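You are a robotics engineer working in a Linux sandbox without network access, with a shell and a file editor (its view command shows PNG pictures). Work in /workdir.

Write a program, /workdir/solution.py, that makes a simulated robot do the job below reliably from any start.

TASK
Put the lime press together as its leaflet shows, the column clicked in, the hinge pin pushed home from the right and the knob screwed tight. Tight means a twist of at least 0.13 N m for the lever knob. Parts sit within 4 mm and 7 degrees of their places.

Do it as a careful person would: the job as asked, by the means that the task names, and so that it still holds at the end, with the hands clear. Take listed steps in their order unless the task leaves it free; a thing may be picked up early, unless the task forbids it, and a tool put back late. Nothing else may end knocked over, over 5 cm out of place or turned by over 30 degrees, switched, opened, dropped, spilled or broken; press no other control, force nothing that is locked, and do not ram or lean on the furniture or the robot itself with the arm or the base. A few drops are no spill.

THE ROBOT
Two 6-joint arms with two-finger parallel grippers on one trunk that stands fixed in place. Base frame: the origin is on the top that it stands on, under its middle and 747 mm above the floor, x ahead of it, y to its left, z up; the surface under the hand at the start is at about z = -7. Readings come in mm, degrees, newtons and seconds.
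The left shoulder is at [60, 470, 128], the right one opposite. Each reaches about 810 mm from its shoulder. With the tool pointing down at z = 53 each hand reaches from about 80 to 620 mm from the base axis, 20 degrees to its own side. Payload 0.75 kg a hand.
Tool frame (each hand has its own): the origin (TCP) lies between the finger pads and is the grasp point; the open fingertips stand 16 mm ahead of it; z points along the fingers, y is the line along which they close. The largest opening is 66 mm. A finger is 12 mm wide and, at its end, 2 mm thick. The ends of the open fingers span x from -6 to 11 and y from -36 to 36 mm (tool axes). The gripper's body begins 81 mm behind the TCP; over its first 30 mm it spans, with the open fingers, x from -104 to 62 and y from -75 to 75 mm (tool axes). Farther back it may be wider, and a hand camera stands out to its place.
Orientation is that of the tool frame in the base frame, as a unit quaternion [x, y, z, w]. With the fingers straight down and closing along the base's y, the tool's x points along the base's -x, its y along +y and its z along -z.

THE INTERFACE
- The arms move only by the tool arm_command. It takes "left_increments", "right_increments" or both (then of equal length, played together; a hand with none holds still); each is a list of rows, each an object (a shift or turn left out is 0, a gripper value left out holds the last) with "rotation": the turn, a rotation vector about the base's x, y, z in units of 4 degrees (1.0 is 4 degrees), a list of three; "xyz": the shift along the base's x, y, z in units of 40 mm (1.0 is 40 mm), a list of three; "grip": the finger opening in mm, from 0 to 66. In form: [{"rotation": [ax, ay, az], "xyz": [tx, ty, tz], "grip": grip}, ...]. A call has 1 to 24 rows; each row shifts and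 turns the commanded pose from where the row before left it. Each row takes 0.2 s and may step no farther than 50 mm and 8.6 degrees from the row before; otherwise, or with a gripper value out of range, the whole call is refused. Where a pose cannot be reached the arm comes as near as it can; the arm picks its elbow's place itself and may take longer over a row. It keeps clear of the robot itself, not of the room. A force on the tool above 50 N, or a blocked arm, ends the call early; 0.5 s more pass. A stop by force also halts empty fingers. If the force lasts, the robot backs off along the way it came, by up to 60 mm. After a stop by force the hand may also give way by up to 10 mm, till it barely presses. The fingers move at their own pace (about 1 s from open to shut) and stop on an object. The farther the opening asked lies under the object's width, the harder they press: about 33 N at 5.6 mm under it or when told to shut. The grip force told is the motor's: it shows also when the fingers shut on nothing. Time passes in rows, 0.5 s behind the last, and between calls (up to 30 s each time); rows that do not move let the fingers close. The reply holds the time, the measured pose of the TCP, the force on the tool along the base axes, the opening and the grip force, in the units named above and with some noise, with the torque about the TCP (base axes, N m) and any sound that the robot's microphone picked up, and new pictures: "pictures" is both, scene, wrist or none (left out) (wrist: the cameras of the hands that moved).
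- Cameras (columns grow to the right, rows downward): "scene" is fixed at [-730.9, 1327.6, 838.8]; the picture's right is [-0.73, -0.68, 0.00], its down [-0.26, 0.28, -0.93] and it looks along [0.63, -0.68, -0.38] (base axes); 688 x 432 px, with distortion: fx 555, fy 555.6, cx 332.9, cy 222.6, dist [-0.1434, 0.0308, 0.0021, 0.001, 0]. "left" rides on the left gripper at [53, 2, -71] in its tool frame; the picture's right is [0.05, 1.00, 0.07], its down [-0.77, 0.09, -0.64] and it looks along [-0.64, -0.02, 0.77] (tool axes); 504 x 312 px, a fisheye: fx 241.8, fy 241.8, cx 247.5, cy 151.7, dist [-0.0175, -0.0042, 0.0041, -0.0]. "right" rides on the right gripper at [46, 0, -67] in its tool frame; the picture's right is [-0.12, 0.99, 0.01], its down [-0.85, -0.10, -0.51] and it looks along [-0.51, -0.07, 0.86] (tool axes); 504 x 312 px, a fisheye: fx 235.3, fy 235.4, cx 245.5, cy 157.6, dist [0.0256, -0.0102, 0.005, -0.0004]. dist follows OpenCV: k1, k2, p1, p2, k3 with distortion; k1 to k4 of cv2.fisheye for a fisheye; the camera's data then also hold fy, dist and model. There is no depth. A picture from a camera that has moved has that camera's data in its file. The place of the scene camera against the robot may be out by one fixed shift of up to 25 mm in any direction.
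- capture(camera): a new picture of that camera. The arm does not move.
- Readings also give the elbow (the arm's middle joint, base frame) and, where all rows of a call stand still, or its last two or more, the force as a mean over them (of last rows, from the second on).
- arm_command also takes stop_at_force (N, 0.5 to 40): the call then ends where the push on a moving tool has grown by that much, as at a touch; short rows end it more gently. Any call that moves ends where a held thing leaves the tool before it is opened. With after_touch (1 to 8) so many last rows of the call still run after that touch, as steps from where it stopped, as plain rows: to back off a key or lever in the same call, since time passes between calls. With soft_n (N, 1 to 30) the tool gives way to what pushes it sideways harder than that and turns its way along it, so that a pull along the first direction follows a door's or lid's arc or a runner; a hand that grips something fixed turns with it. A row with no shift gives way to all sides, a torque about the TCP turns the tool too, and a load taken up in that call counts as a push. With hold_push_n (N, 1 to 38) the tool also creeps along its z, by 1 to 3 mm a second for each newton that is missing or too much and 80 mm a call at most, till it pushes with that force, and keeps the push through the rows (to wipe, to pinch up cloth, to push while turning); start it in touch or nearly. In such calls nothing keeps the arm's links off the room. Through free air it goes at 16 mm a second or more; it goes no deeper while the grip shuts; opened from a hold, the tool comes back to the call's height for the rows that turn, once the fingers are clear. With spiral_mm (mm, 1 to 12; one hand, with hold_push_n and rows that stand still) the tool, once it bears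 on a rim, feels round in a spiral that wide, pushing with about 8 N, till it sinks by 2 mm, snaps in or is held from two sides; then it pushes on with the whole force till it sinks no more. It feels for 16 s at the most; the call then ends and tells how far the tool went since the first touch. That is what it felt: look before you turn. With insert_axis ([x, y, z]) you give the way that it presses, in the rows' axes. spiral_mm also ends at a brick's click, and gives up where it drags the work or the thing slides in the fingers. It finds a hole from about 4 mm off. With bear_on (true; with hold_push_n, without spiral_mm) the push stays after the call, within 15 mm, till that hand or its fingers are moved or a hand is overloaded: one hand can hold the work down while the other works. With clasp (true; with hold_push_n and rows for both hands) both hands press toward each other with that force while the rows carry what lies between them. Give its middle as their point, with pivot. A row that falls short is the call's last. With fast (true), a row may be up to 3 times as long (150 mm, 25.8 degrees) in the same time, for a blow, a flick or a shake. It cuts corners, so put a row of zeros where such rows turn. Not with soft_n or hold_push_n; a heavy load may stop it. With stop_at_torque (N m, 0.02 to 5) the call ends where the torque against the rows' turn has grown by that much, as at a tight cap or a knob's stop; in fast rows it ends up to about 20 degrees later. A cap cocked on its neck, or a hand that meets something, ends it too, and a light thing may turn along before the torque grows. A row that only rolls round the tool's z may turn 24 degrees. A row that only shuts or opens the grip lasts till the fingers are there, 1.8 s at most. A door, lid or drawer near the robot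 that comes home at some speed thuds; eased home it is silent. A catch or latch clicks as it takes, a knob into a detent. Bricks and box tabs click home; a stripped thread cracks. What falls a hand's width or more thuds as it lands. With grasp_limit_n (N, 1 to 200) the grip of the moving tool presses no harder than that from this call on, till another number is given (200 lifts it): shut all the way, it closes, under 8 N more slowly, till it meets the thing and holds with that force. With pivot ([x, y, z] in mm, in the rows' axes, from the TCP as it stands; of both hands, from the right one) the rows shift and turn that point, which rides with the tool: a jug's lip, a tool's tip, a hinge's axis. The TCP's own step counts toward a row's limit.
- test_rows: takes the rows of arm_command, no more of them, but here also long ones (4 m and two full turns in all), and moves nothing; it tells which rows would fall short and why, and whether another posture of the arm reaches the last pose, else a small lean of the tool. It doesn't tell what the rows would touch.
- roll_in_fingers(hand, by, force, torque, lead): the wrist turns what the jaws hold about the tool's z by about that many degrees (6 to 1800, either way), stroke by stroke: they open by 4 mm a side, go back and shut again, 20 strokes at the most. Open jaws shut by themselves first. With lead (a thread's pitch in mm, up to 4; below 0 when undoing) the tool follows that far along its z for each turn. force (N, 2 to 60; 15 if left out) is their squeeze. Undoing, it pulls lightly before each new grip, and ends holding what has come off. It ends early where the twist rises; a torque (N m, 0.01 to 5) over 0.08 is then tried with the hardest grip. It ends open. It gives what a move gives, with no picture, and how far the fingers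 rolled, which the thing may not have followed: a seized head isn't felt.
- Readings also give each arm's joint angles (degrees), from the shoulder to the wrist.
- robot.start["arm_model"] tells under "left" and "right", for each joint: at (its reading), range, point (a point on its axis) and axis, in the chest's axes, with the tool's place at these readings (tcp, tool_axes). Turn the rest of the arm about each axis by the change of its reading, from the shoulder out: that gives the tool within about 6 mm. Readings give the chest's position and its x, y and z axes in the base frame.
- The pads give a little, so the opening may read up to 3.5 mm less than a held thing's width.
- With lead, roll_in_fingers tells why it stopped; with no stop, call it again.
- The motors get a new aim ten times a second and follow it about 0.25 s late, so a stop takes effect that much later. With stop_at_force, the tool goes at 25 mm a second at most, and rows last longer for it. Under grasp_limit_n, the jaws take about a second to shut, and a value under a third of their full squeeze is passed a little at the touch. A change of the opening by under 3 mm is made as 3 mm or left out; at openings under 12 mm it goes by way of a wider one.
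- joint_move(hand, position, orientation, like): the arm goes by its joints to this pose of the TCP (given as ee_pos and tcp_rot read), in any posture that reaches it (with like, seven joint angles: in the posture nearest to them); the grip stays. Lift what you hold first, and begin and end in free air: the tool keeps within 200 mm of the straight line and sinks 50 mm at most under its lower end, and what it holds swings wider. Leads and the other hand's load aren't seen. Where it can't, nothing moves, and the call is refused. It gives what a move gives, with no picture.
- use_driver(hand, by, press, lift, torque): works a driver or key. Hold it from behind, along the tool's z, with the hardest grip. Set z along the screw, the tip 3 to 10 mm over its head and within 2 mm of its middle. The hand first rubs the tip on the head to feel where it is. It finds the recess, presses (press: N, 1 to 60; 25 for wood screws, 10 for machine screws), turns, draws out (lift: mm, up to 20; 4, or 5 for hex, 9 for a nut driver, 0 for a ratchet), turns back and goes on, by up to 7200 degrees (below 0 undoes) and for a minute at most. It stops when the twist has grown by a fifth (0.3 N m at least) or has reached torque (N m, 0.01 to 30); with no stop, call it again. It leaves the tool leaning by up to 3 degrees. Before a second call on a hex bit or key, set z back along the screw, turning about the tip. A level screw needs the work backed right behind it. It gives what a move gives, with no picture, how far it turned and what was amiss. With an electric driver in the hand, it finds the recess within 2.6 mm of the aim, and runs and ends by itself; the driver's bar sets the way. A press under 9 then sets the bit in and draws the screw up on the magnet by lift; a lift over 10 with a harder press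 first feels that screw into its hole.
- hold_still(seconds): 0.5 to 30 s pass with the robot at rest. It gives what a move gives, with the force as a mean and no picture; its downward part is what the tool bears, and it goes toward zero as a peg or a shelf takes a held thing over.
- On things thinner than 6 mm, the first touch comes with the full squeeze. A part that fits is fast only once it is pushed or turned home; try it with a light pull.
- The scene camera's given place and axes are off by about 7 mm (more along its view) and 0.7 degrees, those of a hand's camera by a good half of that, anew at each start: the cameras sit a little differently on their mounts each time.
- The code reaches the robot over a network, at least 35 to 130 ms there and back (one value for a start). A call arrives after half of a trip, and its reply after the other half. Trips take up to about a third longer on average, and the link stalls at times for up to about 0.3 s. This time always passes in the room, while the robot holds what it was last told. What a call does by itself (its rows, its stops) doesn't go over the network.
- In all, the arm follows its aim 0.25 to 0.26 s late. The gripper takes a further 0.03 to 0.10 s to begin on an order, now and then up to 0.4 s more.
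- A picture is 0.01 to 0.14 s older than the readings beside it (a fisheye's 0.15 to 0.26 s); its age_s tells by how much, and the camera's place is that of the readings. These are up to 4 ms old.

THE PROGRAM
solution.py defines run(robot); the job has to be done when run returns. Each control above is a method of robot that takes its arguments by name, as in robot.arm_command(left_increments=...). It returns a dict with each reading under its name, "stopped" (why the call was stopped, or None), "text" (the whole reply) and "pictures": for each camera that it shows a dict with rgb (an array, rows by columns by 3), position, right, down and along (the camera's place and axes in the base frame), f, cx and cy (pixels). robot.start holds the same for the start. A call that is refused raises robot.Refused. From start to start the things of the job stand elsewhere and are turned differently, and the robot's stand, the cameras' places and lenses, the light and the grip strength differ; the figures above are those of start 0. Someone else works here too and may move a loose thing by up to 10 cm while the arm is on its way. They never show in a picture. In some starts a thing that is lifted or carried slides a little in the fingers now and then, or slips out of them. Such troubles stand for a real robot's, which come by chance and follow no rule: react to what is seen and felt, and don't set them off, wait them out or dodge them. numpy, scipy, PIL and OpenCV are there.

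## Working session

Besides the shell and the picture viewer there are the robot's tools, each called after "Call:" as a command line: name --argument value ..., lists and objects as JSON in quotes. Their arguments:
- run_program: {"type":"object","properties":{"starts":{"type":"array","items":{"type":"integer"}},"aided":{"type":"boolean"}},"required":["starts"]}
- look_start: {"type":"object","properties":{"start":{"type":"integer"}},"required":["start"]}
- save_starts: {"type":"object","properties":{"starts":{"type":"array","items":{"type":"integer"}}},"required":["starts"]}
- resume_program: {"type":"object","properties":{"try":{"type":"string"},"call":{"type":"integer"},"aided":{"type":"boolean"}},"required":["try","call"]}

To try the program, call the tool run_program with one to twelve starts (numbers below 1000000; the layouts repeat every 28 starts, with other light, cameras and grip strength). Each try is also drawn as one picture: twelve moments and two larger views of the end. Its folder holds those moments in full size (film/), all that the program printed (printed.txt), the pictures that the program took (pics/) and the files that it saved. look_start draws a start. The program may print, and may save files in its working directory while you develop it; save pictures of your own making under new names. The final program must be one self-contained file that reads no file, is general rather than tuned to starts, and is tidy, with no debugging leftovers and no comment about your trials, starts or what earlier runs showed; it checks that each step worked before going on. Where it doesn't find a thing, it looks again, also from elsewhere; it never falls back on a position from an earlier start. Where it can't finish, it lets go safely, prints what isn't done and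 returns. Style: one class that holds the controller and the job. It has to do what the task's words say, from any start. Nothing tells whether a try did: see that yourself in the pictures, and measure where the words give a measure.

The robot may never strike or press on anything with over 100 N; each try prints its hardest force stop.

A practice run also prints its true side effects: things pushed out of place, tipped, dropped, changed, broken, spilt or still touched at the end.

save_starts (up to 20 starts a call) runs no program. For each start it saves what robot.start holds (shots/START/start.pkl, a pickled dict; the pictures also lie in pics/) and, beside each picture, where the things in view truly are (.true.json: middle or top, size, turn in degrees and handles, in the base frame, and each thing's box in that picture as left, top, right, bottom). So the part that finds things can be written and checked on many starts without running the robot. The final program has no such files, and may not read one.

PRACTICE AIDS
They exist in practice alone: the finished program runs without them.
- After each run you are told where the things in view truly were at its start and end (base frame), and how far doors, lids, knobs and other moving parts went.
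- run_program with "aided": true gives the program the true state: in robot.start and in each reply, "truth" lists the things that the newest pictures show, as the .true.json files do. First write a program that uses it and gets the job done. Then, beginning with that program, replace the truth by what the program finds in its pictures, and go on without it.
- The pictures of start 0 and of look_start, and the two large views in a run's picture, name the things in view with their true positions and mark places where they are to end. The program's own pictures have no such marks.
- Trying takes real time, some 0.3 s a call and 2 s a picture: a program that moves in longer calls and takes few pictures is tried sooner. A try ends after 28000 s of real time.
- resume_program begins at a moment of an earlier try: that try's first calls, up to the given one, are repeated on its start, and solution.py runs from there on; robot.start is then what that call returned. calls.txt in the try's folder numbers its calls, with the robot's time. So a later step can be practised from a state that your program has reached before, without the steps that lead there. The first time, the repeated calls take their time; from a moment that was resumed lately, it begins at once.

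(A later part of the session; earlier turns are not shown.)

```bash
cd /workdir/dev; ./lg 053 | grep -v ' m pin'
```

```text
from 045_start35/state_pin_723.pkl .32
723 # grasp pin left c1.8 [-5 0 19 0 180 0]
728 m1 pin s0.66/60 [-.3 .5 -.5 -.2 -.8 -.8]
734 adv .8 n5 [-.3 -.4 -.8] r0.5 F [2 -1 3]
735 grip 16.8 33.0
738 m1 pin s0.74/56 [-.5 -.7 .6 .2 .6 -.4]
741 m1 pin s0.72/57 [.2 0 -.3 0 -.4 0]
746 m1 lever s0.63/260 [-1.1 .6 -.4 .6 .5 -.2]
749 adv .4 n2 [-.3 .2 .4] r0.3 F [7 -9 4]
756 m1 pin s0.72/103 [.1 .2 -.2 0 1 0]
756 in -11.3 x0.6 z-.9 yaw .9 pitch -1.0 lever [-.4 -1.6 .1 -.5 .6 -.2] F[8 8 3] true in -11 col [313.0, -11.0]
756 in -11.4 x0.3 z-.7 yaw .9 pitch -.8 lever [-.1 -1.7 -.1 -.3 .9 -.3] F[8 8 3] true in -11 col [313.0, -11.0]
760 adv .7 n4 [-.6 1.2 1.4] r0.2 F [7 -8 3]
765 in -4.7 x1.2 z-1.4 yaw -.1 pitch -.1 lever [-.3 -1.3 .2 -.5 1.1 -.3] F[8 8 2] true in -5 col [313.0, -11.0]
770 adv .2 n5 [-.2 -.3 -.5] r0.2 F [5 -7 1]
774 in 2.2 x-.2 z0.2 yaw -.1 pitch -.4 lever [-.4 -1.7 -.1 -.5 1.2 0] F[4 3 -1] true in 2 col [313.0, -11.0]
778 adv 6.2 n4 [-6.2 -1.2 .4] r0.7 F [3 -2 -2]
782 in 2.8 x-.0 z-.5 yaw .4 pitch .2 lever [-1.1 -2 -.1 -.3 1.2 .4] F[2 3 -2] true in 3 col [313.0, -10.0]
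785 adv 6.9 n3 [-6.9 -.4 .6] r0.5 F [8 -10 -1]
789 in 3.0 x-.0 z-.6 yaw .4 pitch .2 lever [-1.4 -2 .1 -.2 1.4 .5] F[8 9 -1] true in 3 col [313.0, -10.0]
792 adv 6.8 n3 [-6.8 -2.1 -1.7] r0.6 F [2 2 -2]
796 in 2.9 x0.1 z-.6 yaw .3 pitch -.2 lever [-3.4 -2.2 2.2 .1 2.8 .7] F[-2 1 -2] true in 3 col [313.0, -10.0]
804 adv 4.5 n7 [4.6 4 -.1] r0.4 F [0 -5 3]
812 m1 pin s0.69/96 [.2 0 -.5 0 -.7 0]
812 in 3.1 x-.2 z0.1 yaw -.2 pitch .8 lever [.2 -.6 3.3 .2 3 .7] F[5 0 4] true in 2 col [313.0, -10.0]
812 in 3.1 x-.3 z0.1 yaw -.1 pitch 1.2 lever [.2 -.5 3.4 .5 3.7 .6] F[5 0 4] true in 2 col [313.0, -10.0]
826 adv .7 n14 [-.7 -.7 .4] r0.3 F [9 -10 2]
829 adv 6.9 n3 [-6.9 -1.4 .3] r0.5 F [-3 8 -5]
834 in 3.4 x1.0 z-.5 yaw .3 pitch -1.6 lever [-1.9 -1.6 2.5 0 2.5 1] F[-8 -3 -5] true in 3 col [313.0, -10.0]
837 adv 7.0 n3 [-6.9 -.3 .5] r0.3 F [8 -7 0]
841 in 3.3 x1.1 z-.4 yaw .7 pitch -.0 lever [-3.5 -1.7 3 -.2 3 .6] F[6 8 -1] true in 3 col [313.0, -10.0]
846 adv 4.5 n5 [-4.5 -1.1 -.4] r0.4 F [3 3 0]
850 in 3.4 x1.1 z-.3 yaw -.9 pitch -.5 lever [-4.9 -4.2 3.4 -.2 3.2 2.2] F[-2 3 -1] true in 4 col [311.0, -8.0]
858 adv 4.4 n7 [4.4 2.9 .1] r0.3 F [-6 4 -3]
866 m1 pin s0.70/93 [0 .2 -.1 0 -.7 0]
866 in 3.2 x0.6 z0.5 yaw -1.6 pitch .8 lever [-2.2 -2.8 3.3 -.1 3.3 2.4] F[-4 -8 -2] true in 2 col [311.0, -8.0]
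866 in 3.1 x0.2 z0.6 yaw -1.5 pitch .7 lever [-2.1 -2.7 3.3 -.2 3.5 2.3] F[-4 -8 -2] true in 2 col [311.0, -8.0]
874 adv 1.1 n8 [-1.1 -2.8 -1.1] r0.3 F [-2 3 -2]
878 adv 6.6 n4 [-6.6 -1.4 3.1] r0.3 F [9 -10 4]
883 in 3.4 x0.1 z-.5 yaw .2 pitch -.5 lever [-2.9 -4 -.1 -.3 1 2.4] F[8 8 4] true in 4 col [311.0, -8.0]
886 adv 7.0 n3 [-7 -1 -.4] r0.3 F [5 -4 -2]
890 in 3.1 x0.5 z-.3 yaw .7 pitch -.5 lever [-3.3 -4.4 .3 -.3 1.1 2.2] F[4 5 -2] true in 4 col [311.0, -8.0]
893 adv 7.0 n3 [-6.9 -1.6 -.5] r0.4 F [-2 7 -4]
897 in 3.2 x0.3 z-.1 yaw .1 pitch .3 lever [-4.2 -4.3 1 -.2 1.7 2.2] F[-6 -3 -3] true in 4 col [311.0, -8.0]
905 adv 4.4 n7 [4.4 3.1 -.4] r0.5 F [-6 4 0]
912 m1 pin s0.70/98 [.1 0 -.5 0 -.3 0]
912 in 3.3 x0.3 z-.1 yaw -.0 pitch .5 lever [-1.1 -2.6 1.2 -.1 1.8 2.1] F[-3 -5 -1] true in 2 col [311.0, -8.0]
912 in 3.3 x0.2 z-.1 yaw .0 pitch .8 lever [-1 -2.5 1.2 .2 2.1 2.1] F[-3 -5 -1] true in 2 col [311.0, -8.0]
920 adv 1.1 n8 [-1.1 -3.1 -.3] r0.2 F [-3 6 -4]
925 adv 6.5 n5 [-6.5 -1.5 -1.5] r0.3 F [-5 7 -4]
930 in 3.3 x0.8 z-.2 yaw .3 pitch .1 lever [-3.6 -4.1 2.6 .2 2.8 2.1] F[-7 -5 -4] true in 4 col [311.0, -8.0]
934 adv 6.8 n4 [-6.7 -.7 .8] r0.3 F [8 -7 -2]
938 in 3.4 x0.5 z-.5 yaw .3 pitch -.4 lever [-5.5 -4.3 2.3 0 2.5 2.1] F[6 7 -2] true in 4 col [311.0, -8.0]
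943 adv 4.8 n5 [-4.8 -2.3 -.4] r0.4 F [3 0 -3]
947 in 3.4 x0.4 z-.4 yaw -1.3 pitch -.2 lever [-8.2 -6.6 3 -.1 3 3.9] F[-1 3 -3] true in 4 col [309.0, -6.0]
955 adv 4.2 n7 [4.1 2.1 1.6] r0.5 F [-8 5 -5]
963 m1 pin s0.74/91 [.4 0 -.8 0 -.4 .1]
963 in 3.7 x0.3 z-.4 yaw -1.3 pitch -.0 lever [-6.7 -4.2 1.1 0 2.7 3.6] F[-2 -5 -2] true in 2 col [309.0, -5.0]
963 in 3.6 x0.4 z-.7 yaw -1.2 pitch -.4 lever [-6.5 -4.5 .8 .1 2 3.8] F[-2 -5 -2] true in 2 col [309.0, -5.0]
971 adv 1.0 n8 [-.9 -1.5 -1.4] r0.3 F [-4 4 -2]
974 adv 6.8 n3 [-6.7 -.4 -.7] r0.4 F [2 0 1]
979 in 3.2 x0.6 z-.3 yaw -.8 pitch -.3 lever [-7 -6 1.7 0 2.2 4.8] F[1 3 1] true in 3 col [309.0, -6.0]
983 adv 6.6 n4 [-6.5 -1.2 .3] r0.6 F [7 -8 -1]
987 in 3.3 x0.5 z-.4 yaw .9 pitch .4 lever [-8.1 -6.6 1.9 .2 2.3 4.5] F[8 8 -2] true in 4 col [309.0, -5.0]
991 adv 6.8 n4 [-6.7 -1 -.2] r0.7 F [12 -10 1]
995 in 3.3 x0.2 z-.4 yaw -1.3 pitch -.4 lever [-9.4 -7 2.2 0 2.7 5.2] F[10 12 1] true in 4 col [309.0, -4.0]
1003 adv 4.2 n7 [4 2.9 .7] r1.0 F [-6 2 -1]
1010 m1 pin s0.69/94 [.1 -.2 -.2 0 .2 .1]
1010 in 3.4 x0.2 z-.5 yaw -1.8 pitch -.6 lever [-7.7 -4.9 1.9 .1 2.7 4.9] F[-2 -6 0] true in 2 col [309.0, -4.0]
1010 in 3.3 x0.1 z-.3 yaw -1.9 pitch -.5 lever [-7.7 -5 1.7 .2 2.6 5] F[-2 -6 0] true in 2 col [309.0, -4.0]
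1017 adv 2.1 n7 [-2 -1.9 -.4] r0.2 F [-6 5 -4]
1020 adv 6.8 n3 [-6.8 -.1 2.3] r0.2 F [5 -7 2]
1025 in 3.2 x0.5 z-.5 yaw .2 pitch -.3 lever [-7.5 -5.3 .9 0 1.8 5.1] F[5 3 0] true in 2 col [309.0, -4.0]
1030 adv 5.7 n5 [-5.6 -1.7 -1] r0.1 F [-1 1 -5]
1034 in 3.2 x0.7 z-.4 yaw -.2 pitch .1 lever [-9.4 -6.9 3.8 .2 3.7 5.3] F[-2 0 -3] true in 4 col [309.0, -4.0]
1037 adv 6.9 n3 [-6.9 -1 -.7] r0.3 F [5 -2 5]
1041 in 3.3 x1.0 z-.6 yaw .2 pitch -.1 lever [-10.6 -6.9 6 .1 5.2 5.5] F[3 5 4] true in 4 col [309.0, -4.0]
1049 adv 4.3 n7 [4.2 3.1 .3] r0.6 F [-10 6 -4]
1056 m1 pin s0.70/96 [0 -.1 -.2 0 -.1 0]
1056 in 3.4 x0.7 z-.6 yaw -.3 pitch .0 lever [-8.6 -5 6.6 .1 5.3 5] F[-6 -9 -5] true in 2 col [309.0, -4.0]
1056 in 3.5 x0.8 z-.9 yaw -.1 pitch -.6 lever [-8.6 -5 6.6 -.4 5.4 4.9] F[-6 -9 -5] true in 2 col [309.0, -4.0]
1069 adv .9 n13 [-.8 -.7 1] r0.3 F [7 -9 3]
1073 adv 6.3 n4 [-6.2 -2.3 -.6] r0.4 F [-2 5 -6]
1078 in 3.4 x0.4 z0.1 yaw -.4 pitch .9 lever [-10.7 -7 6.2 .3 5.3 5.6] F[-6 -3 -5] true in 4 col [309.0, -4.0]
1082 adv 6.5 n4 [-6.4 -1.9 .6] r0.7 F [4 -2 -3]
1086 in 3.5 x0.1 z0.1 yaw -1.0 pitch .9 lever [-11.8 -7.4 4.9 1.1 4.2 7.2] F[2 4 -4] true in 5 col [309.0, -3.0]
1089 adv 7.0 n3 [-6.9 -1.7 -1.6] r0.3 F [12 -13 4]
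1093 in 3.2 x0.1 z0.2 yaw -1.5 pitch -.2 lever [-13 -7.8 4.7 1.4 4.2 8.8] F[10 13 4] true in 4 col [308.0, -1.0]
1101 adv 3.9 n7 [3.7 1.5 -1] r0.3 F [-8 6 -5]
1108 m1 pin s0.64/100 [.2 -.3 -.2 0 0 0]
1108 in 3.5 x-.1 z0.0 yaw .1 pitch .7 lever [-12.9 -5.2 7.6 1.3 4.4 6.7] F[-5 -9 -5] true in 3 col [309.0, -2.0]
1108 in 3.5 x0.4 z-.5 yaw -.2 pitch -.5 lever [-13 -5.3 7.9 .7 6.2 7.4] F[-5 -9 -5] true in 3 col [309.0, -2.0]
1115 adv 1.8 n7 [-1.6 -2.3 1] r0.8 F [-1 3 -5]
1120 adv 5.5 n5 [-5.5 0 -.1] r0.2 F [8 -9 4]
1125 in 2.8 x-.2 z1.0 yaw -.3 pitch -.5 lever [-10.9 -7.3 7.8 -.6 6.4 7.6] F[9 8 4] true in 4 col [309.0, -2.0]
1128 adv 6.8 n3 [-6.5 -2.5 .7] r0.3 F [-2 7 -4]
1132 in 2.8 x-.0 z1.1 yaw .4 pitch .1 lever [-11.2 -7.5 5.8 -.7 5.1 7.7] F[-7 -3 -5] true in 4 col [309.0, -2.0]
1135 adv 7.0 n3 [-6.9 -1.1 0] r0.4 F [11 -10 3]
1139 in 2.9 x0.0 z1.0 yaw .5 pitch .1 lever [-10 -7.3 4.5 -.3 4.3 7.7] F[9 12 3] true in 3 col [308.0, -2.0]
1147 adv 4.0 n7 [3.7 3.3 -1.3] r0.6 F [-5 1 0]
1155 m1 pin s0.69/96 [-.1 .1 .2 0 1 -.1]
1155 in 3.2 x0.7 z0.1 yaw .3 pitch -.0 lever [-8.7 -5.1 5 -.3 4.4 7.7] F[-1 -6 -1] true in 2 col [309.0, -2.0]
1155 in 3.4 x0.8 z-.1 yaw .3 pitch -.0 lever [-8.8 -5 5 -.2 4.5 7.7] F[-1 -6 -1] true in 2 col [309.0, -2.0]
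1163 adv 1.9 n8 [-1.8 -1 -.5] r0.5 F [6 -9 2]
1168 adv 5.4 n5 [-5.2 -1.7 .1] r0.4 F [9 -9 2]
1173 in 2.9 x0.8 z-.0 yaw .1 pitch -1.0 lever [-11.6 -7.3 4.9 -.9 4.2 8.2] F[8 7 2] true in 4 col [309.0, -2.0]
1176 adv 7.0 n3 [-6.9 -1.2 .8] r1.0 F [8 -11 1]
1180 in 2.9 x0.5 z0.1 yaw .1 pitch .9 lever [-13.6 -7.8 4.3 -.7 3.9 8.8] F[10 8 0] true in 5 col [309.0, -1.0]
1183 adv 6.9 n3 [-6.5 -2.4 -.8] r0.6 F [13 -14 2]
1187 in 3.2 x0.0 z0.2 yaw -2.9 pitch 1.1 lever [-16.3 -8.2 4.8 .7 4.3 11.6] F[13 12 2] true in 4 col [308.0, 2.0]
1195 adv 4.5 n7 [4 3 .4] r0.5 F [-8 5 -2]
1203 m1 pin s0.67/95 [-.2 -.3 .1 0 .9 0]
1203 in 3.6 x0.3 z-.3 yaw -2.2 pitch 1.3 lever [-14.7 -6 4.8 .7 4.4 10.9] F[-2 -6 -1] true in 3 col [309.0, 2.0]
1203 in 3.4 x0.4 z-.4 yaw -1.8 pitch .4 lever [-14.5 -6.2 4.8 .2 4.7 10.8] F[-2 -6 -1] true in 3 col [309.0, 2.0]
1210 adv 2.0 n7 [-1.6 -2.5 -1.1] r0.3 F [-5 6 -2]
1210 !! Trying again, as the pin doesn't find its hole.
1214 adv 25.0 n3 [24.2 7.3 -1.4] r1.1 F [-10 8 -4]
1219 m1 pin s0.73/56 [.2 .2 0 0 -1.1 -.1]
1223 adv .1 n4 [-.1 .5 -.1] r0.1 F [1 -1 2]
1228 adv 7.6 n5 [-.3 .4 -7.6] r0.2 F [0 -1 13]
1234 m1 pin s0.65/63 [-.4 -.1 -.6 0 -.5 .1]
1244 m2 press s0.58/890 [5.9 12.5 -.9 .1 .1 10.3]
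1268 m1 pin s0.69/112 [.9 -.6 .3 0 -.6 -.6]
1268 # grasp pin left c0.9 [-5 0 19 0 180 0]
1271 m1 pin s0.67/68 [.6 .7 -1.2 -.1 0 1.8]
1276 adv -.9 n4 [.7 -1.7 .9] r0.6 F [-7 5 0]
1277 grip 16.8 32.3
1280 m1 pin s0.73/57 [0 1.8 -.5 -.3 -.7 -.1]
1284 m1 pin s0.69/57 [.2 -.2 -.2 0 -.3 .1]
1289 m3 lever s0.60/224 [-9.5 -14.4 3.2 -.1 .3 -10.3]
1292 adv .5 n2 [-.5 .3 .3] r0.2 F [6 -8 2]
1300 m1 pin s0.67/104 [.2 .1 -.1 0 .1 0]
1300 in -10.1 x0.5 z-.5 yaw .1 pitch -.4 lever [-1.3 -1.5 8.1 .2 4.7 .4] F[8 5 3] true in -11 col [309.0, 2.0]
1300 in -10.2 x0.7 z-.0 yaw -.1 pitch -1.4 lever [-1.4 -1.7 8.1 -.8 5.7 .8] F[8 5 3] true in -11 col [309.0, 2.0]
1304 adv -.5 n4 [.3 1.2 .4] r0.2 F [0 -1 -3]
1310 in -2.7 x0.3 z-.2 yaw -.3 pitch -.4 lever [-1.2 -1.8 8.3 -1.5 6.8 1] F[-1 0 -5] true in -3 col [309.0, 2.0]
1317 adv .3 n7 [-.5 1 -1.8] r0.3 F [6 -8 4]
1321 in 2.3 x0.5 z1.3 yaw -.5 pitch 1.4 lever [-.9 -3.6 8.5 0 6.9 1.3] F[9 5 3] true in 4 col [309.0, 2.0]
1325 adv 6.3 n4 [-6 -2 1] r0.5 F [4 -3 -3]
1329 in 3.0 x0.7 z0.9 yaw .2 pitch 1.0 lever [-2.8 -3.6 6.9 1 6.4 1.2] F[1 2 -5] true in 5 col [309.0, 2.0]
1332 adv 6.8 n3 [-6.3 -3.2 -1] r0.7 F [2 4 -2]
1336 in 2.9 x0.7 z0.8 yaw .4 pitch 1.1 lever [-5.2 -4 6.6 2.3 6 1.4] F[-5 1 -2] true in 3 col [308.0, 2.0]
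1339 adv 7.2 n3 [-7.1 -.6 .5] r0.5 F [12 -13 2]
1343 in 3.0 x0.4 z0.6 yaw -.6 pitch -.6 lever [-5.1 -3.8 5.3 1.8 5.6 1.9] F[13 10 3] true in 3 col [308.0, 2.0]
1351 adv 4.3 n7 [3.8 3.1 -.1] r0.6 F [-2 -3 1]
1359 m7 pin s0.58/103 [.6 .3 -1.1 0 -1.6 0]
1359 in 3.3 x0.5 z0.9 yaw .2 pitch .7 lever [-3.4 -1.9 6.2 1.9 5.6 .9] F[-6 -7 -3] true in 2 col [309.0, 2.0]
1359 in 3.1 x1.1 z-.2 yaw .7 pitch -.9 lever [-3.3 -2.2 6.1 1.7 5.7 1.3] F[-6 -7 -3] true in 2 col [309.0, 2.0]
1366 adv 2.3 n7 [-1.9 -2.3 -.7] r0.5 F [1 -3 0]
1369 adv 6.8 n3 [-6.5 -2.2 -.7] r0.2 F [-5 6 -3]
1375 in 2.9 x0.5 z0.2 yaw .1 pitch -.5 lever [-5.5 -2.3 6.8 1.1 6.6 1.1] F[-7 -3 -3] true in 3 col [309.0, 2.0]
1380 adv 5.6 n5 [-5.6 -.8 1.2] r0.6 F [9 -13 2]
1384 in 3.0 x0.0 z0.9 yaw -.9 pitch .6 lever [-5.5 -3.5 5.8 .6 6.4 2] F[14 8 2] true in 3 col [308.0, 2.0]
1387 adv 7.1 n3 [-6.8 -1.9 -1.8] r0.7 F [6 -5 1]
1391 in 3.2 x0.6 z-.1 yaw 1.0 pitch .1 lever [-5.8 -3.4 6.3 1.8 6.6 2.3] F[6 4 2] true in 3 col [308.0, 2.0]
1399 adv 4.4 n7 [4 2.3 -.3] r0.2 F [-8 4 -4]
1407 m7 pin s0.58/101 [.3 -.2 -.3 0 -.1 0]
1407 in 2.9 x0.5 z-.6 yaw 1.6 pitch .4 lever [-5.5 -1.9 8.2 1.8 6.7 1.4] F[-7 -6 -3] true in 2 col [309.0, 2.0]
1407 in 3.1 x0.2 z-.6 yaw 2.0 pitch -.1 lever [-5.4 -1.7 8.5 1.2 6.3 .9] F[-7 -6 -3] true in 2 col [309.0, 2.0]
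1421 adv .9 n14 [-.8 -.7 0] r0.2 F [7 -9 2]
1425 adv 6.3 n4 [-6.2 -1.1 -1.4] r0.2 F [2 -1 2]
1431 in 2.8 x-.3 z0.5 yaw -.5 pitch 1.0 lever [-4.4 -3.7 9.4 2 7.4 1.4] F[0 2 1] true in 4 col [309.0, 2.0]
1434 adv 6.9 n3 [-6.7 -1.8 .3] r0.3 F [-2 9 -2]
1438 in 2.9 x-.2 z0.4 yaw -.2 pitch .9 lever [-4 -3.7 8.1 2.6 7.3 1.7] F[-8 0 -3] true in 3 col [308.0, 2.0]
1442 adv 6.7 n4 [-6.3 -2.2 -1] r0.5 F [0 10 -3]
1446 in 2.8 x-.2 z0.5 yaw -.5 pitch 1.3 lever [-4.2 -4 7.7 4.5 6.9 1.8] F[-7 3 -3] true in 3 col [308.0, 2.0]
1454 adv 4.2 n7 [3.8 2.9 .2] r0.5 F [-5 3 -3]
1462 m7 pin s0.57/102 [.4 0 -.6 0 .7 -.1]
1462 in 2.7 x0.3 z-.7 yaw .0 pitch 1.1 lever [-3.5 -2.2 9.3 4.5 7 1.3] F[-5 -4 -2] true in 2 col [309.0, 2.0]
1462 in 3.5 x0.2 z-.7 yaw .3 pitch .7 lever [-3.5 -1.7 9.5 3.8 6.9 .9] F[-5 -4 -2] true in 2 col [309.0, 2.0]
1469 adv 2.0 n7 [-1.8 -1.4 -.6] r0.2 F [5 -8 2]
1474 adv 5.6 n5 [-5.4 -.9 -1.1] r0.5 F [7 -9 3]
1480 in 2.9 x0.2 z0.2 yaw .2 pitch -2.9 lever [-4.5 -3.7 10.3 1.1 8.2 1.3] F[10 6 2] true in 3 col [308.0, 2.0]
1483 adv 7.0 n3 [-6.8 -1.9 -.5] r0.3 F [-3 8 -3]
1487 in 2.8 x0.4 z0.1 yaw .4 pitch -.8 lever [-6.4 -3.8 10.5 .5 8.2 1.2] F[-9 -3 -5] true in 3 col [308.0, 2.0]
1490 adv 6.9 n3 [-6.6 -2.8 1.3] r1.6 F [5 -2 -3]
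1494 in 3.2 x0.1 z0.6 yaw -.3 pitch 2.4 lever [-8.6 -3.7 9.9 1.5 8.4 2.4] F[2 5 -3] true in 4 col [308.0, 2.0]
1502 adv 4.0 n7 [3.5 3.1 .3] r0.2 F [-1 -4 3]
1510 m1 pin s0.62/96 [0 -.2 .1 0 1.7 .1]
1510 in 2.9 x0.9 z-1.6 yaw 1.7 pitch 1.3 lever [-6.7 -2.1 10.7 1.6 8.4 1.1] F[6 -2 3] true in 2 col [309.0, 2.0]
1510 in 3.5 x1.0 z-1.6 yaw 2.4 pitch .2 lever [-6.8 -1.5 10.7 .6 7.7 .6] F[6 -2 3] true in 2 col [309.0, 2.0]
1517 adv 2.1 n7 [-1.7 -2.6 1.1] r0.6 F [-4 3 -5]
1522 adv 5.1 n5 [-4.9 -2 2.1] r0.8 F [2 -1 -4]
1528 in 2.8 x0.3 z0.4 yaw -.6 pitch 1.8 lever [-8.3 -3.8 10 .9 7.8 1.3] F[2 2 -4] true in 3 col [308.0, 2.0]
1531 adv 7.0 n3 [-6.7 -2.1 -1] r0.6 F [10 -10 3]
1535 in 2.9 x0.0 z0.3 yaw -.6 pitch 1.4 lever [-9.2 -3.7 10.5 2.4 8.1 2.2] F[10 7 3] true in 4 col [308.0, 2.0]
1539 adv 6.6 n4 [-6.3 -2.1 -.9] r0.8 F [4 -1 0]
1543 in 2.9 x-.6 z1.2 yaw -1.4 pitch .4 lever [-9.3 -4.1 10.5 2 7.3 3.9] F[1 4 -1] true in 4 col [308.0, 2.0]
1551 adv 4.1 n7 [3.7 2 0] r0.5 F [-7 7 -3]
1559 m7 pin s0.60/100 [-.1 0 .1 0 2.2 0]
1559 in 3.3 x0.3 z-.4 yaw 2.1 pitch -.3 lever [-9.2 -1.9 11.4 2.1 7.5 .9] F[-8 -6 -5] true in 3 col [309.0, 2.0]
1559 in 3.4 x0.1 z-.5 yaw 2.3 pitch -.7 lever [-9.1 -1.9 11.6 1.6 7.8 .7] F[-8 -6 -5] true in 3 col [309.0, 2.0]
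1567 adv 2.2 n8 [-2 -1 -.2] r0.1 F [5 -8 3]
1572 adv 5.4 n5 [-5.3 -.5 .3] r0.2 F [5 -8 4]
1578 in 2.7 x0.1 z0.5 yaw -.6 pitch -1.4 lever [-8.9 -3.7 12 .2 9.2 1.5] F[8 5 2] true in 3 col [308.0, 2.0]
1581 adv 6.9 n3 [-6.6 -2.2 .8] r0.3 F [-2 8 -2]
1585 in 2.9 x0.5 z0.0 yaw .3 pitch -.4 lever [-9.9 -3.8 11.5 .4 8.9 1.7] F[-7 -1 -3] true in 4 col [308.0, 2.0]
1589 adv 6.7 n4 [-6.5 -1.3 .2] r0.8 F [8 -6 1]
1593 in 2.7 x0.1 z0.8 yaw -.3 pitch 2.9 lever [-10 -4.3 11.4 2.8 8.7 2.3] F[6 7 1] true in 4 col [308.0, 2.0]
1601 adv 3.8 n7 [3.2 3.7 0] r0.4 F [2 -9 1]
1609 m7 pin s0.59/99 [.1 0 -.2 0 .2 0]
1609 in 3.2 x0.5 z-.3 yaw .6 pitch 2.8 lever [-7.5 -1.7 12.6 2.8 8.9 1.1] F[8 0 2] true in 3 col [309.0, 2.0]
1609 in 3.1 x0.3 z0.0 yaw .4 pitch 2.9 lever [-7.5 -1.7 12.8 2.4 9.5 1.1] F[8 0 2] true in 3 col [309.0, 2.0]
1617 adv 3.5 n8 [-3.1 -2.2 -1.3] r0.4 F [-1 4 -1]
1624 adv 3.0 n7 [-2.6 -1.8 -2] r0.6 F [8 -8 2]
1630 in 2.7 x0.6 z0.7 yaw -.6 pitch -1.2 lever [-9.9 -4.4 12.5 2.4 9.3 1.6] F[7 5 0] true in 4 col [308.0, 2.0]
1633 adv 6.8 n3 [-6.5 -2.3 -.9] r1.0 F [4 -2 -1]
1637 in 3.0 x0.6 z0.5 yaw -.1 pitch 1.4 lever [-11.2 -4.6 11.6 3.5 8.7 2.7] F[2 5 0] true in 4 col [308.0, 2.0]
1640 adv 7.0 n3 [-6.4 -3 -1.9] r0.5 F [1 4 -1]
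< truncated lines 211-532 >
....3 F [3 -1 1]
3080 in 3.0 x0.6 z-.1 yaw -.2 pitch -.0 lever [-3.3 -2.9 2.8 0 2.5 .2] F[3 3 1] true in 4 col [307.0, 12.0]
3083 adv 6.9 n3 [-6.4 -2.5 .2] r0.3 F [1 5 -2]
3087 in 3.2 x0.8 z-.1 yaw .2 pitch -.3 lever [-3.5 -2.8 2.6 .1 2.4 .1] F[-3 3 -2] true in 3 col [307.0, 12.0]
3095 adv 4.2 n7 [3.4 3.3 -.7] r0.8 F [-1 -4 0]
3102 m1 pin s0.66/108 [.2 0 -.2 0 -.4 .1]
3102 in 2.9 x0.7 z0.1 yaw -.9 pitch -.4 lever [-1.8 -1.3 3.3 .2 2.7 .3] F[4 -2 0] true in 3 col [308.0, 12.0]
3102 in 3.0 x0.7 z0.0 yaw -.8 pitch -.3 lever [-1.8 -1.2 3.5 .2 3 .2] F[4 -2 0] true in 3 col [308.0, 12.0]
3120 adv 3.4 n18 [-2.8 -2.5 1] r0.5 F [1 4 -3]
3123 adv 7.0 n3 [-6.4 -2.6 -.7] r0.2 F [1 4 -1]
3128 in .3 x0.5 z4.2 yaw .5 pitch -.1 lever [-2.4 -2.9 .4 .1 .9 .1] F[0 4 1] true in 1 col [307.0, 12.0]
3132 adv 3.5 n4 [-3 -1.9 -1.2] r0.7 F [11 -7 -1]
3136 in 3.7 x0.9 z0.2 yaw .5 pitch .2 lever [-4.3 -2.9 1.8 .1 1.7 .4] F[10 7 -1] true in 4 col [307.0, 12.0]
3140 adv 6.1 n4 [-5.6 -2.6 -.3] r0.6 F [9 -3 1]
3144 in 3.9 x0.6 z-.1 yaw -.6 pitch .2 lever [-6.1 -3.4 2.1 .2 2.1 1.5] F[6 8 2] true in 4 col [306.0, 13.0]
3148 adv 5.9 n4 [-5.2 -3 -.1] r0.4 F [9 -2 1]
3152 in 4.1 x0.4 z-.2 yaw -1.3 pitch .4 lever [-8 -4.3 2.6 .3 2.3 3] F[5 7 0] true in 4 col [305.0, 14.0]
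3160 adv 4.0 n7 [3.4 2.2 -.6] r0.4 F [-4 -2 -2]
3167 m1 pin s0.72/91 [.3 0 -.4 0 -.2 .1]
3167 in 3.9 x0.6 z0.1 yaw -2.1 pitch .7 lever [-8.3 -2.6 3.4 .3 2.6 3.1] F[1 -4 -2] true in 4 col [306.0, 15.0]
3167 in 4.1 x0.7 z-.3 yaw -1.7 pitch .6 lever [-8.2 -2.4 3.8 .3 3.2 3] F[1 -4 -2] true in 4 col [306.0, 15.0]
3174 adv 2.2 n7 [-1.9 -1 0] r0.4 F [2 -6 -2]
3178 adv 6.8 n4 [-6 -3.1 -1.5] r0.4 F [5 -7 2]
3183 in 3.8 x-.2 z0.3 yaw -.3 pitch -.8 lever [-9.2 -2.5 5.7 -.6 4.4 3.4] F[8 3 1] true in 4 col [306.0, 14.0]
3187 adv 6.0 n4 [-5.5 -2.3 -.1] r0.1 F [3 -2 -1]
3191 in 3.8 x-.2 z0.5 yaw -.8 pitch .2 lever [-9.2 -3.5 5.9 -.6 4.5 4.2] F[3 3 1] true in 5 col [306.0, 14.0]
3194 adv 7.0 n3 [-6.2 -3.1 -.1] r0.5 F [6 -4 0]
3198 in 3.8 x-.2 z0.3 yaw .7 pitch .3 lever [-9.2 -3.7 5.6 -.5 4.3 4.5] F[5 4 -1] true in 5 col [306.0, 15.0]
3206 adv 4.5 n7 [3.5 3.3 .6] r0.5 F [-5 0 -2]
3213 m1 pin s0.70/91 [.1 .1 -.2 0 -.2 0]
3213 in 3.8 x0.4 z0.2 yaw 2.4 pitch 1.3 lever [-9.1 -2 5.5 -.4 4.3 2.8] F[-5 -4 -2] true in 4 col [306.0, 15.0]
3213 in 3.7 x-.0 z0.3 yaw 2.4 pitch 1.1 lever [-8.9 -2.1 5.5 -.6 4.3 2.8] F[-5 -4 -2] true in 4 col [306.0, 15.0]
3220 adv 2.0 n7 [-1.9 -.8 -1.4] r0.2 F [0 0 0]
3223 adv 6.9 n3 [-6.6 -2.1 -.4] r0.2 F [4 -7 1]
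3228 in 3.5 x-.2 z0.4 yaw .2 pitch -.4 lever [-8.4 -2.4 6.5 -.9 5 2.8] F[7 3 1] true in 3 col [306.0, 14.0]
3233 adv 5.7 n5 [-5.7 -.9 .1] r0.3 F [6 -4 0]
3237 in 3.5 x-.1 z0.4 yaw -.1 pitch -.1 lever [-6.4 -3.6 7.4 -.7 5.5 2.9] F[7 4 1] true in 5 col [306.0, 14.0]
3240 adv 7.0 n3 [-5.7 -4.4 1] r0.4 F [0 4 -4]
3244 in 3.5 x-.0 z0.3 yaw .4 pitch -.1 lever [-8.1 -3.7 7 -.6 5.3 2.8] F[-5 0 -3] true in 4 col [306.0, 14.0]
3252 adv 4.3 n7 [3.4 3 .3] r0.4 F [0 -6 -1]
3259 m1 pin s0.70/93 [0 .1 0 0 .1 -.1]
3259 in 3.6 x0.5 z-.1 yaw .3 pitch -.0 lever [-6.9 -2 7.8 -.6 5.5 3.1] F[7 -1 1] true in 3 col [306.0, 15.0]
3259 in 3.5 x-.1 z0.3 yaw .1 pitch .1 lever [-6.9 -1.9 8 -.9 5.9 2.9] F[7 -1 1] true in 3 col [306.0, 15.0]
3267 adv 1.8 n8 [-1.5 -1 .3] r0.4 F [-4 4 -2]
3271 adv 6.1 n4 [-5.8 -1.8 0] r0.2 F [4 -5 1]
3276 in 3.3 x0.0 z0.3 yaw -.1 pitch -.4 lever [-6.6 -3.3 6.5 -1.1 5.1 3.1] F[7 2 0] true in 5 col [306.0, 14.0]
3279 adv 7.0 n3 [-6.2 -3.1 0] r0.3 F [4 -4 2]
3283 in 3.4 x0.2 z0.3 yaw .2 pitch .1 lever [-7.2 -3.4 5.1 -.8 4.1 3.2] F[5 4 1] true in 5 col [306.0, 14.0]
3286 adv 7.0 n3 [-6.2 -3.3 -.1] r0.3 F [1 3 -1]
3290 in 3.4 x0.3 z0.3 yaw .6 pitch -.1 lever [-8.2 -3.4 3.9 -.7 3.1 3] F[-3 3 -1] true in 4 col [306.0, 14.0]
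3298 adv 4.5 n7 [3.5 3.4 -.7] r0.5 F [0 -6 1]
3305 m1 pin s0.71/91 [-.1 0 .1 0 -.2 0]
3305 in 3.2 x0.8 z0.4 yaw -.2 pitch -.1 lever [-6.6 -2.5 4.4 -.7 3.4 3.1] F[5 -1 0] true in 3 col [306.0, 15.0]
3305 in 3.2 x0.2 z0.5 yaw -.2 pitch .4 lever [-6.5 -2.2 4.8 -.4 4 2.9] F[5 -1 0] true in 3 col [306.0, 15.0]
3312 adv 1.8 n7 [-1.4 -1.1 0] r0.5 F [-2 1 -2]
3315 adv 7.3 n3 [-6.7 -2.7 .5] r0.3 F [1 0 -2]
3320 in 3.3 x0.3 z0.2 yaw .4 pitch -.4 lever [-5.4 -2.1 4 -.7 3.4 2.8] F[0 0 -1] true in 3 col [306.0, 14.0]
3324 adv 6.2 n4 [-5.4 -3.3 1] r0.1 F [2 1 -1]
3328 in 3.2 x0.4 z0.2 yaw -.2 pitch .1 lever [-5 -3.4 2.7 -.4 2.5 3.2] F[0 1 -3] true in 4 col [306.0, 14.0]
3331 adv 6.8 n3 [-6.1 -2.9 -.2] r0.4 F [8 -8 0]
3335 in 3.3 x0.4 z0.3 yaw .5 pitch .2 lever [-4.4 -3.5 2.7 -.3 2.4 2.9] F[7 5 1] true in 5 col [306.0, 15.0]
3343 adv 4.5 n7 [3.5 3.2 -.3] r0.6 F [-2 -5 0]
3350 m1 pin s0.69/94 [0 .1 0 0 .4 0]
3350 in 3.2 x0.5 z0.0 yaw -.3 pitch -.1 lever [-3.2 -2.2 2.9 -.3 2.6 3] F[4 -3 1] true in 3 col [306.0, 15.0]
3350 in 3.2 x0.2 z0.4 yaw -.4 pitch .4 lever [-3.3 -2 3 -.1 2.8 2.9] F[4 -3 1] true in 3 col [306.0, 15.0]
3357 adv 2.2 n7 [-1.8 -1.3 .2] r0.2 F [0 -2 -3]
3362 adv 5.6 n5 [-5.5 -1.2 1.1] r0.2 F [-4 6 -2]
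3367 in 3.2 x0.4 z0.0 yaw -.2 pitch -.6 lever [-4.1 -3.3 1.8 -.4 2 3.3] F[-5 -1 -1] true in 4 col [306.0, 15.0]
3370 adv 7.0 n3 [-6.1 -3.6 0] r0.5 F [4 -1 0]
3374 in 3.1 x0.5 z0.3 yaw .3 pitch .3 lever [-6.7 -3.7 1.8 -.4 1.9 3.4] F[2 2 0] true in 5 col [306.0, 15.0]
3377 adv 6.9 n3 [-6.3 -2.7 -1.1] r0.6 F [6 -4 4]
3381 in 3.2 x0.4 z0.4 yaw .8 pitch .2 lever [-8.3 -3.8 2.8 -.5 2.6 3] F[6 4 3] true in 4 col [306.0, 15.0]
3389 adv 4.4 n7 [3.7 2.6 -.8] r0.3 F [-7 2 0]
3396 m1 pin s0.70/92 [.1 0 -.3 0 0 0]
3396 in 3.1 x0.9 z0.4 yaw .8 pitch .2 lever [-6.9 -2.4 3.9 -.5 2.9 3.1] F[-3 -5 0] true in 3 col [306.0, 15.0]
3396 in 3.3 x0.5 z0.2 yaw .8 pitch .3 lever [-6.8 -2.1 4.3 -.6 3.5 2.9] F[-3 -5 0] true in 3 col [306.0, 15.0]
3403 adv 1.9 n7 [-1.7 -.9 -1.4] r0.4 F [2 -5 -2]
3403 !! Trying again, as the pin doesn't find its hole.
3407 adv 25.0 n3 [22.2 11.8 -.3] r1.1 F [-5 0 0]
3412 m1 pin s0.74/55 [-.1 -.1 .4 0 -.1 0]
3416 adv -.6 n4 [1.1 1 .6] r0.3 F [1 0 2]
3421 adv 7.8 n5 [-.2 .9 -7.7] r0.4 F [-1 -1 12]
3427 m1 pin s0.69/63 [-.5 .4 -.6 0 .1 .2]
3437 m2 press s0.58/854 [.2 3.7 0 0 .1 2.6]
3461 m1 pin s0.68/112 [.7 -.5 -.1 .1 -.5 -.4]
3461 # grasp pin left c1.0 [-5 0 19 0 180 0]
3464 m1 pin s0.73/69 [.5 .1 -.6 0 -.3 .6]
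3469 adv -2.0 n4 [.5 .3 2] r0.3 F [2 -2 2]
3470 grip 16.8 32.8
3473 m1 pin s0.76/55 [-.2 -.5 -.1 .2 -.3 .1]
3477 m1 pin s0.73/55 [.1 .1 -.1 0 -.1 -.1]
3482 m5 lever s0.58/243 [.5 -7 1.2 -.1 -.6 -2.7]
3485 adv .6 n2 [-.6 0 -.6] r0.2 F [5 -6 2]
3492 m1 pin s0.72/102 [.2 0 -.4 0 .5 0]
3492 in -10.8 x0.7 z0.1 yaw 1.0 pitch -.4 lever [-.4 -.7 5.4 .1 3.3 0] F[7 3 2] true in -11 col [306.0, 15.0]
3492 in -10.9 x0.5 z0.4 yaw .8 pitch -.6 lever [-.2 -.9 5.3 -.2 4 .2] F[7 3 2] true in -11 col [306.0, 15.0]
3495 adv 1.0 n3 [-.7 -1 1.2] r0.5 F [-3 2 -3]
3500 in -4.5 x-.6 z-1.2 yaw -.0 pitch -.5 lever [-.1 -.7 5.3 -.7 4.1 .2] F[-1 0 -4] true in -5 col [306.0, 15.0]
3505 adv .6 n5 [-.3 -.8 .2] r0.2 F [6 -5 2]
3509 in .3 x1.7 z4.4 yaw -.2 pitch .1 lever [-2.1 -2.4 .4 -.3 1 .7] F[7 3 2] true in 1 col [306.0, 15.0]
3515 adv 3.9 n6 [-3.4 -1.9 -.5] r0.4 F [2 0 0]
3519 in 3.4 x0.3 z0.1 yaw .2 pitch .2 lever [-3 -2.6 .7 0 1.1 .5] F[1 1 1] true in 4 col [306.0, 15.0]
3522 adv 7.1 n3 [-6.5 -2.8 -.4] r0.2 F [4 -1 1]
3526 in 3.4 x0.1 z0.1 yaw -.2 pitch -.1 lever [-3.6 -2.5 1.1 -.1 1.4 .5] F[4 4 3] true in 5 col [306.0, 15.0]
3529 adv 7.0 n3 [-6.5 -2.4 0] r0.2 F [9 -6 1]
3533 in 3.4 x0.1 z0.1 yaw .2 pitch .1 lever [-3.5 -2.5 1.1 0 1.4 .5] F[8 6 2] true in 5 col [306.0, 15.0]
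3536 adv 6.9 n3 [-6.2 -3 0] r0.6 F [6 -1 0]
3540 in 3.4 x0.1 z0.1 yaw .6 pitch -.1 lever [-3.8 -2.5 1.1 -.1 1.5 .5] F[2 5 -1] true in 5 col [306.0, 15.0]
3548 adv 4.2 n7 [3.5 2.5 .5] r0.7 F [-5 0 -1]
3555 m1 pin s0.71/106 [.2 0 -.3 0 -.2 0]
3555 in 3.2 x-.0 z0.1 yaw .2 pitch -.3 lever [-3 -.8 .5 -.2 1.3 .2] F[-2 -5 0] true in 3 col [306.0, 15.0]
3555 in 3.0 x-.4 z0.5 yaw -.2 pitch .2 lever [-2.8 -.9 .3 0 1 .3] F[-2 -5 0] true in 3 col [306.0, 15.0]
3562 adv 1.8 n7 [-1.2 -1.7 -.6] r0.5 F [-2 1 0]
3565 adv 6.9 n3 [-6.5 -2 0] r0.4 F [2 -2 1]
3570 in 3.1 x0.3 z0.1 yaw .4 pitch -1.0 lever [-2.1 -1.3 .1 -.4 .6 .3] F[2 1 1] true in 3 col [306.0, 15.0]
3574 adv 5.9 n4 [-5.4 -2.4 -.2] r0.6 F [5 -6 1]
3578 in 3.1 x0.3 z0.1 yaw .5 pitch -.1 lever [-2.4 -2.5 0 -.7 .5 .6] F[5 2 -1] true in 4 col [306.0, 15.0]
3581 adv 6.8 n3 [-6.2 -2.7 -.4] r0.3 F [7 -5 0]
3585 in 3.3 x0.3 z-.0 yaw .6 pitch -.2 lever [-3 -2.5 .4 -.5 .8 .2] F[5 4 -1] true in 4 col [306.0, 15.0]
3593 adv 4.3 n7 [3.6 2.6 .2] r0.8 F [-3 -2 0]
3600 m1 pin s0.69/103 [.1 -.1 -.2 0 -.5 0]
3600 in 3.1 x0.2 z-.1 yaw .1 pitch -.1 lever [-2.3 -.9 0 -.5 .7 .2] F[-1 -3 1] true in 3 col [306.0, 15.0]
3600 in 3.0 x-.0 z0.1 yaw -.0 pitch .2 lever [-2.1 -1.1 -.1 -.3 .6 .3] F[-1 -3 1] true in 3 col [306.0, 15.0]
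3607 adv 2.0 n7 [-1.5 -1.5 -.1] r0.6 F [4 -8 2]
3610 adv 6.7 n3 [-5.9 -3.4 .4] r0.5 F [-3 5 2]
3615 in 2.9 x-.0 z0.0 yaw .3 pitch -.6 lever [-2.1 -1.4 -.2 -.8 .6 .4] F[-6 -1 1] true in 3 col [306.0, 15.0]
3618 adv 6.9 n3 [-6.4 -2.3 .2] r0.5 F [3 -2 3]
3622 in 3.0 x0.7 z-.1 yaw 1.1 pitch .2 lever [-2 -1.5 .1 -1.2 .7 -.8] F[3 3 3] true in 3 col [306.0, 15.0]
3626 adv 5.8 n4 [-5.7 -1.3 -.8] r0.2 F [6 -2 0]
3630 in 3.1 x0.7 z-.2 yaw -1.1 pitch .8 lever [-.9 -2.7 .9 -.2 1.4 .3] F[3 4 -1] true in 4 col [306.0, 15.0]
3638 adv 4.4 n7 [3.9 2.2 1.3] r0.5 F [-9 7 -1]
3645 m1 pin s0.69/108 [0 -.1 -.4 0 -1.7 .1]
3645 in 3.1 x1.0 z0.2 yaw -1.5 pitch 2.5 lever [-1.6 -1 .5 -.2 1.2 -.7] F[-8 -6 0] true in 3 col [306.0, 15.0]
3645 in 2.9 x0.7 z0.3 yaw -1.6 pitch 2.5 lever [-1.3 -1.3 .3 -.1 1 -.6] F[-8 -6 0] true in 3 col [306.0, 15.0]
3656 adv .7 n11 [-.9 .4 .1] r0.3 F [6 -6 1]
3660 adv 6.7 n4 [-6.2 -2.5 -.9] r0.5 F [4 -1 2]
3665 in 3.2 x0.7 z0.3 yaw -1.7 pitch -.2 lever [-3.6 -2.4 1.4 -.5 1.5 .2] F[4 3 1] true in 4 col [306.0, 15.0]
3668 adv 7.0 n3 [-6.7 -2.1 -.1] r0.7 F [9 -8 0]
3672 in 3.4 x0.6 z0.2 yaw .6 pitch .3 lever [-4.2 -2.3 1.8 -.5 1.7 .3] F[10 7 0] true in 5 col [306.0, 15.0]
3675 adv 7.0 n3 [-6.4 -3 -1] r0.6 F [6 -2 4]
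3679 in 3.3 x0.5 z0.1 yaw .2 pitch -.2 lever [-5.6 -2.3 2.8 -.6 2.5 .7] F[4 5 3] true in 4 col [306.0, 15.0]
3687 adv 4.5 n7 [3.5 3.4 -.1] r0.5 F [-2 -3 0]
3694 m1 pin s0.70/94 [.1 0 -.2 0 -.4 0]
3694 in 3.4 x0.7 z0.2 yaw .0 pitch .4 lever [-4.3 -.9 3.3 -.6 2.6 .6] F[3 -4 1] true in 3 col [306.0, 15.0]
3694 in 3.4 x0.5 z0.2 yaw .1 pitch .5 lever [-4.2 -.8 3.4 -.5 2.8 .5] F[3 -4 1] true in 3 col [306.0, 15.0]
3701 adv 2.1 n7 [-1.8 -1.1 0] r0.1 F [2 -3 -1]
3704 adv 6.9 n3 [-6.2 -2.9 .3] r0.5 F [4 -6 1]
3709 in 3.2 x0.7 z-.1 yaw .8 pitch -.2 lever [-4.8 -1.2 3 -.3 2.5 .6] F[8 2 1] true in 3 col [306.0, 15.0]
3713 adv 5.8 n4 [-5 -2.9 -.2] r0.7 F [2 -1 -4]
3717 in 3.3 x0.5 z-.0 yaw .5 pitch .1 lever [-5.8 -2.4 3.6 -.2 2.7 .7] F[1 1 -2] true in 4 col [306.0, 15.0]
3720 adv 6.9 n3 [-6.4 -2.7 -.6] r0.1 F [4 -5 0]
3724 in 3.3 x0.5 z-.2 yaw .9 pitch -.9 lever [-5.8 -2.5 3.7 -.1 3 .6] F[6 4 1] true in 4 col [306.0, 15.0]
3732 adv 4.4 n7 [3.5 3.3 -.2] r0.4 F [0 -5 0]
3739 m1 pin s0.72/94 [.1 .2 -.4 0 -.4 0]
3739 in 3.3 x0.6 z-.1 yaw .6 pitch -.9 lever [-4 -1 4 -.1 3.1 .5] F[6 -3 -1] true in 3 col [306.0, 15.0]
3739 in 3.4 x0.8 z-.3 yaw .8 pitch -1.1 lever [-3.9 -1 4 -.1 3.2 .5] F[6 -3 -1] true in 3 col [306.0, 15.0]
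3746 adv 2.2 n7 [-1.8 -1.2 -.2] r0.6 F [1 -2 -1]
3749 adv 6.8 n3 [-6 -3.2 .9] r0.5 F [0 -1 -2]
3754 in 3.0 x0.3 z0.2 yaw .1 pitch -.4 lever [-5.3 -1.2 4.3 -.6 3.6 .6] F[1 1 -3] true in 3 col [306.0, 15.0]
3759 adv 5.8 n5 [-5.2 -2.6 .3] r0.3 F [2 -1 -3]
3763 in 3.1 x0.4 z0.2 yaw -.1 pitch -.4 lever [-6 -2.5 4.8 -.9 3.9 1] F[2 2 -4] true in 4 col [306.0, 15.0]
3766 adv 6.9 n3 [-6.3 -2.8 -.5] r0.3 F [5 -4 0]
3770 in 3.0 x0.3 z0.4 yaw .3 pitch .2 lever [-6.4 -2.6 6.2 -.6 4.7 .8] F[6 4 0] true in 4 col [306.0, 15.0]
3778 adv 4.4 n7 [3.6 2.8 .5] r0.9 F [-1 -5 -2]
3785 m1 pin s0.73/90 [.1 -.1 0 0 .1 0]
3785 in 3.3 x0.8 z0.0 yaw .5 pitch -.0 lever [-6.3 -.6 5.4 -.6 4.5 .4] F[4 -2 -1] true in 3 col [306.0, 15.0]
3785 in 3.1 x0.2 z0.4 yaw .3 pitch .5 lever [-6 -.8 5.1 -.2 4.2 .4] F[4 -2 -1] true in 3 col [306.0, 15.0]
3792 adv 2.0 n7 [-1.6 -1.4 .4] r0.6 F [-1 -1 -1]
3796 adv 6.8 n4 [-6.1 -2.8 -.2] r0.4 F [2 -1 3]
3801 in 2.4 x-.2 z-.7 yaw .2 pitch -.8 lever [-5.7 -1.7 4.8 -.7 3.6 .7] F[1 1 2] true in 3 col [306.0, 15.0]
3805 adv 6.1 n4 [-5.5 -2.5 -.3] r0.3 F [3 0 1]
3809 in 3.0 x-.1 z-.1 yaw -.1 pitch .2 lever [-5.8 -2.3 4.5 -.7 3.6 .9] F[2 1 2] true in 4 col [306.0, 15.0]
3812 adv 6.7 n3 [-6.2 -2.4 .5] r0.3 F [8 -6 0]
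3816 in 3.1 x0.1 z-.2 yaw .5 pitch -.0 lever [-5.7 -2.5 3.2 -.6 2.7 .6] F[8 6 0] true in 4 col [306.0, 15.0]
3824 adv 4.3 n7 [3.8 2.4 .8] r0.5 F [-5 -1 -1]
3831 m1 pin s0.71/91 [.2 -.1 -.3 0 -.4 0]
3831 in 3.2 x0.1 z-.2 yaw .5 pitch .3 lever [-5.7 -.8 3.1 -.6 2.6 .4] F[-3 -5 -1] true in 3 col [306.0, 15.0]
3831 in 3.0 x-.3 z0.2 yaw .3 pitch .7 lever [-5.5 -.9 2.8 -.3 2.5 .4] F[-3 -5 -1] true in 3 col [306.0, 15.0]
3839 adv 2.5 n8 [-1.7 -2.4 -.3] r0.3 F [-2 2 -2]
3845 adv 4.9 n6 [-4.2 -2.8 -.5] r0.4 F [0 0 0]
3850 in 3.3 x0.9 z0.8 yaw .0 pitch -.5 lever [-5.2 -2.5 2.3 -.5 2.2 1.2] F[-2 0 0] true in 5 col [306.0, 15.0]
3853 adv 7.0 n3 [-6.5 -2.7 0] r0.3 F [6 -3 4]
3857 in 3.2 x0.8 z0.8 yaw 1.0 pitch -.4 lever [-4.5 -2.4 1.9 -1 2 .7] F[4 3 3] true in 5 col [306.0, 15.0]
3860 adv 6.9 n3 [-6.2 -3.1 -.3] r0.6 F [1 5 1]
3864 in 3.3 x0.9 z0.7 yaw .8 pitch .6 lever [-4.1 -2.4 1.4 -.6 1.6 .5] F[-4 2 2] true in 5 col [306.0, 15.0]
3872 adv 4.4 n7 [3.5 3.1 -.4] r0.5 F [-4 0 -2]
3879 m1 pin s0.71/91 [0 -.1 0 0 -.1 0]
3879 in 3.3 x0.9 z0.5 yaw .9 pitch .8 lever [-2.6 -.9 1.7 -.6 1.7 .5] F[-1 -4 -1] true in 3 col [306.0, 15.0]
3879 in 3.2 x0.5 z0.7 yaw .8 pitch 1.2 lever [-2.4 -.9 1.7 -.2 1.8 .5] F[-1 -4 -1] true in 3 col [306.0, 15.0]
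3887 adv 1.8 n8 [-1.1 -2.1 .2] r0.7 F [-1 2 -2]
3892 adv 5.8 n5 [-5.3 -2.3 -.3] r0.4 F [5 -6 -2]
3897 in 3.1 x0.6 z0.4 yaw -.3 pitch -.9 lever [-4.2 -2.3 1.6 -.7 1.8 1.3] F[6 2 -1] true in 4 col [306.0, 15.0]
3900 adv 6.9 n3 [-6.4 -2.6 -1.1] r0.8 F [6 -7 4]
3904 in 3.3 x0.5 z0.4 yaw .4 pitch .4 lever [-5.7 -2.3 2.9 -.8 2.6 1.3] F[6 4 3] true in 4 col [306.0, 15.0]
3907 adv 6.8 n3 [-6.2 -2.9 -.5] r0.4 F [7 -2 6]
3911 in 3.5 x-.3 z-.2 yaw -1.6 pitch -.2 lever [-7.3 -2.1 3 -.5 2.6 2.9] F[5 4 5] true in 4 col [305.0, 17.0]
3919 adv 4.3 n7 [3.4 3.1 .5] r0.2 F [-2 -4 0]
3926 m1 pin s0.72/92 [.1 -.1 -.3 0 -.1 0]
3926 in 3.6 x0.1 z-.4 yaw -.2 pitch -.0 lever [-6.4 -.4 2.9 -.5 2.6 2.1] F[3 -4 -1] true in 3 col [306.0, 17.0]
3926 in 3.4 x-.3 z-.0 yaw -.4 pitch .2 lever [-6.2 -.5 2.7 -.5 2.6 2.1] F[3 -4 -1] true in 3 col [306.0, 17.0]
3933 adv 1.9 n7 [-1.4 -1.7 -.1] r0.2 F [-1 1 -2]
!! CRASH File "SRC", line 2145, in persist
 return step(*arguments)
 File "/workdir/dev/harness.py", line 66, in fit_part
 def fit_part(s,n): s.save(f'{n}_{s.robot.n}');super().fit_part(n);say(s.robot.n,'## fitted',n,s.robot.n)
 File "SRC", line 2210, in fit_part
 self.start_pin()
 File "SRC", line 2014, in start_pin
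 raise RuntimeError("the pin doesn't find its hole")
RuntimeError: the pin doesn't find its hole
== end call 3933 t 4226.7 cpu 194
```

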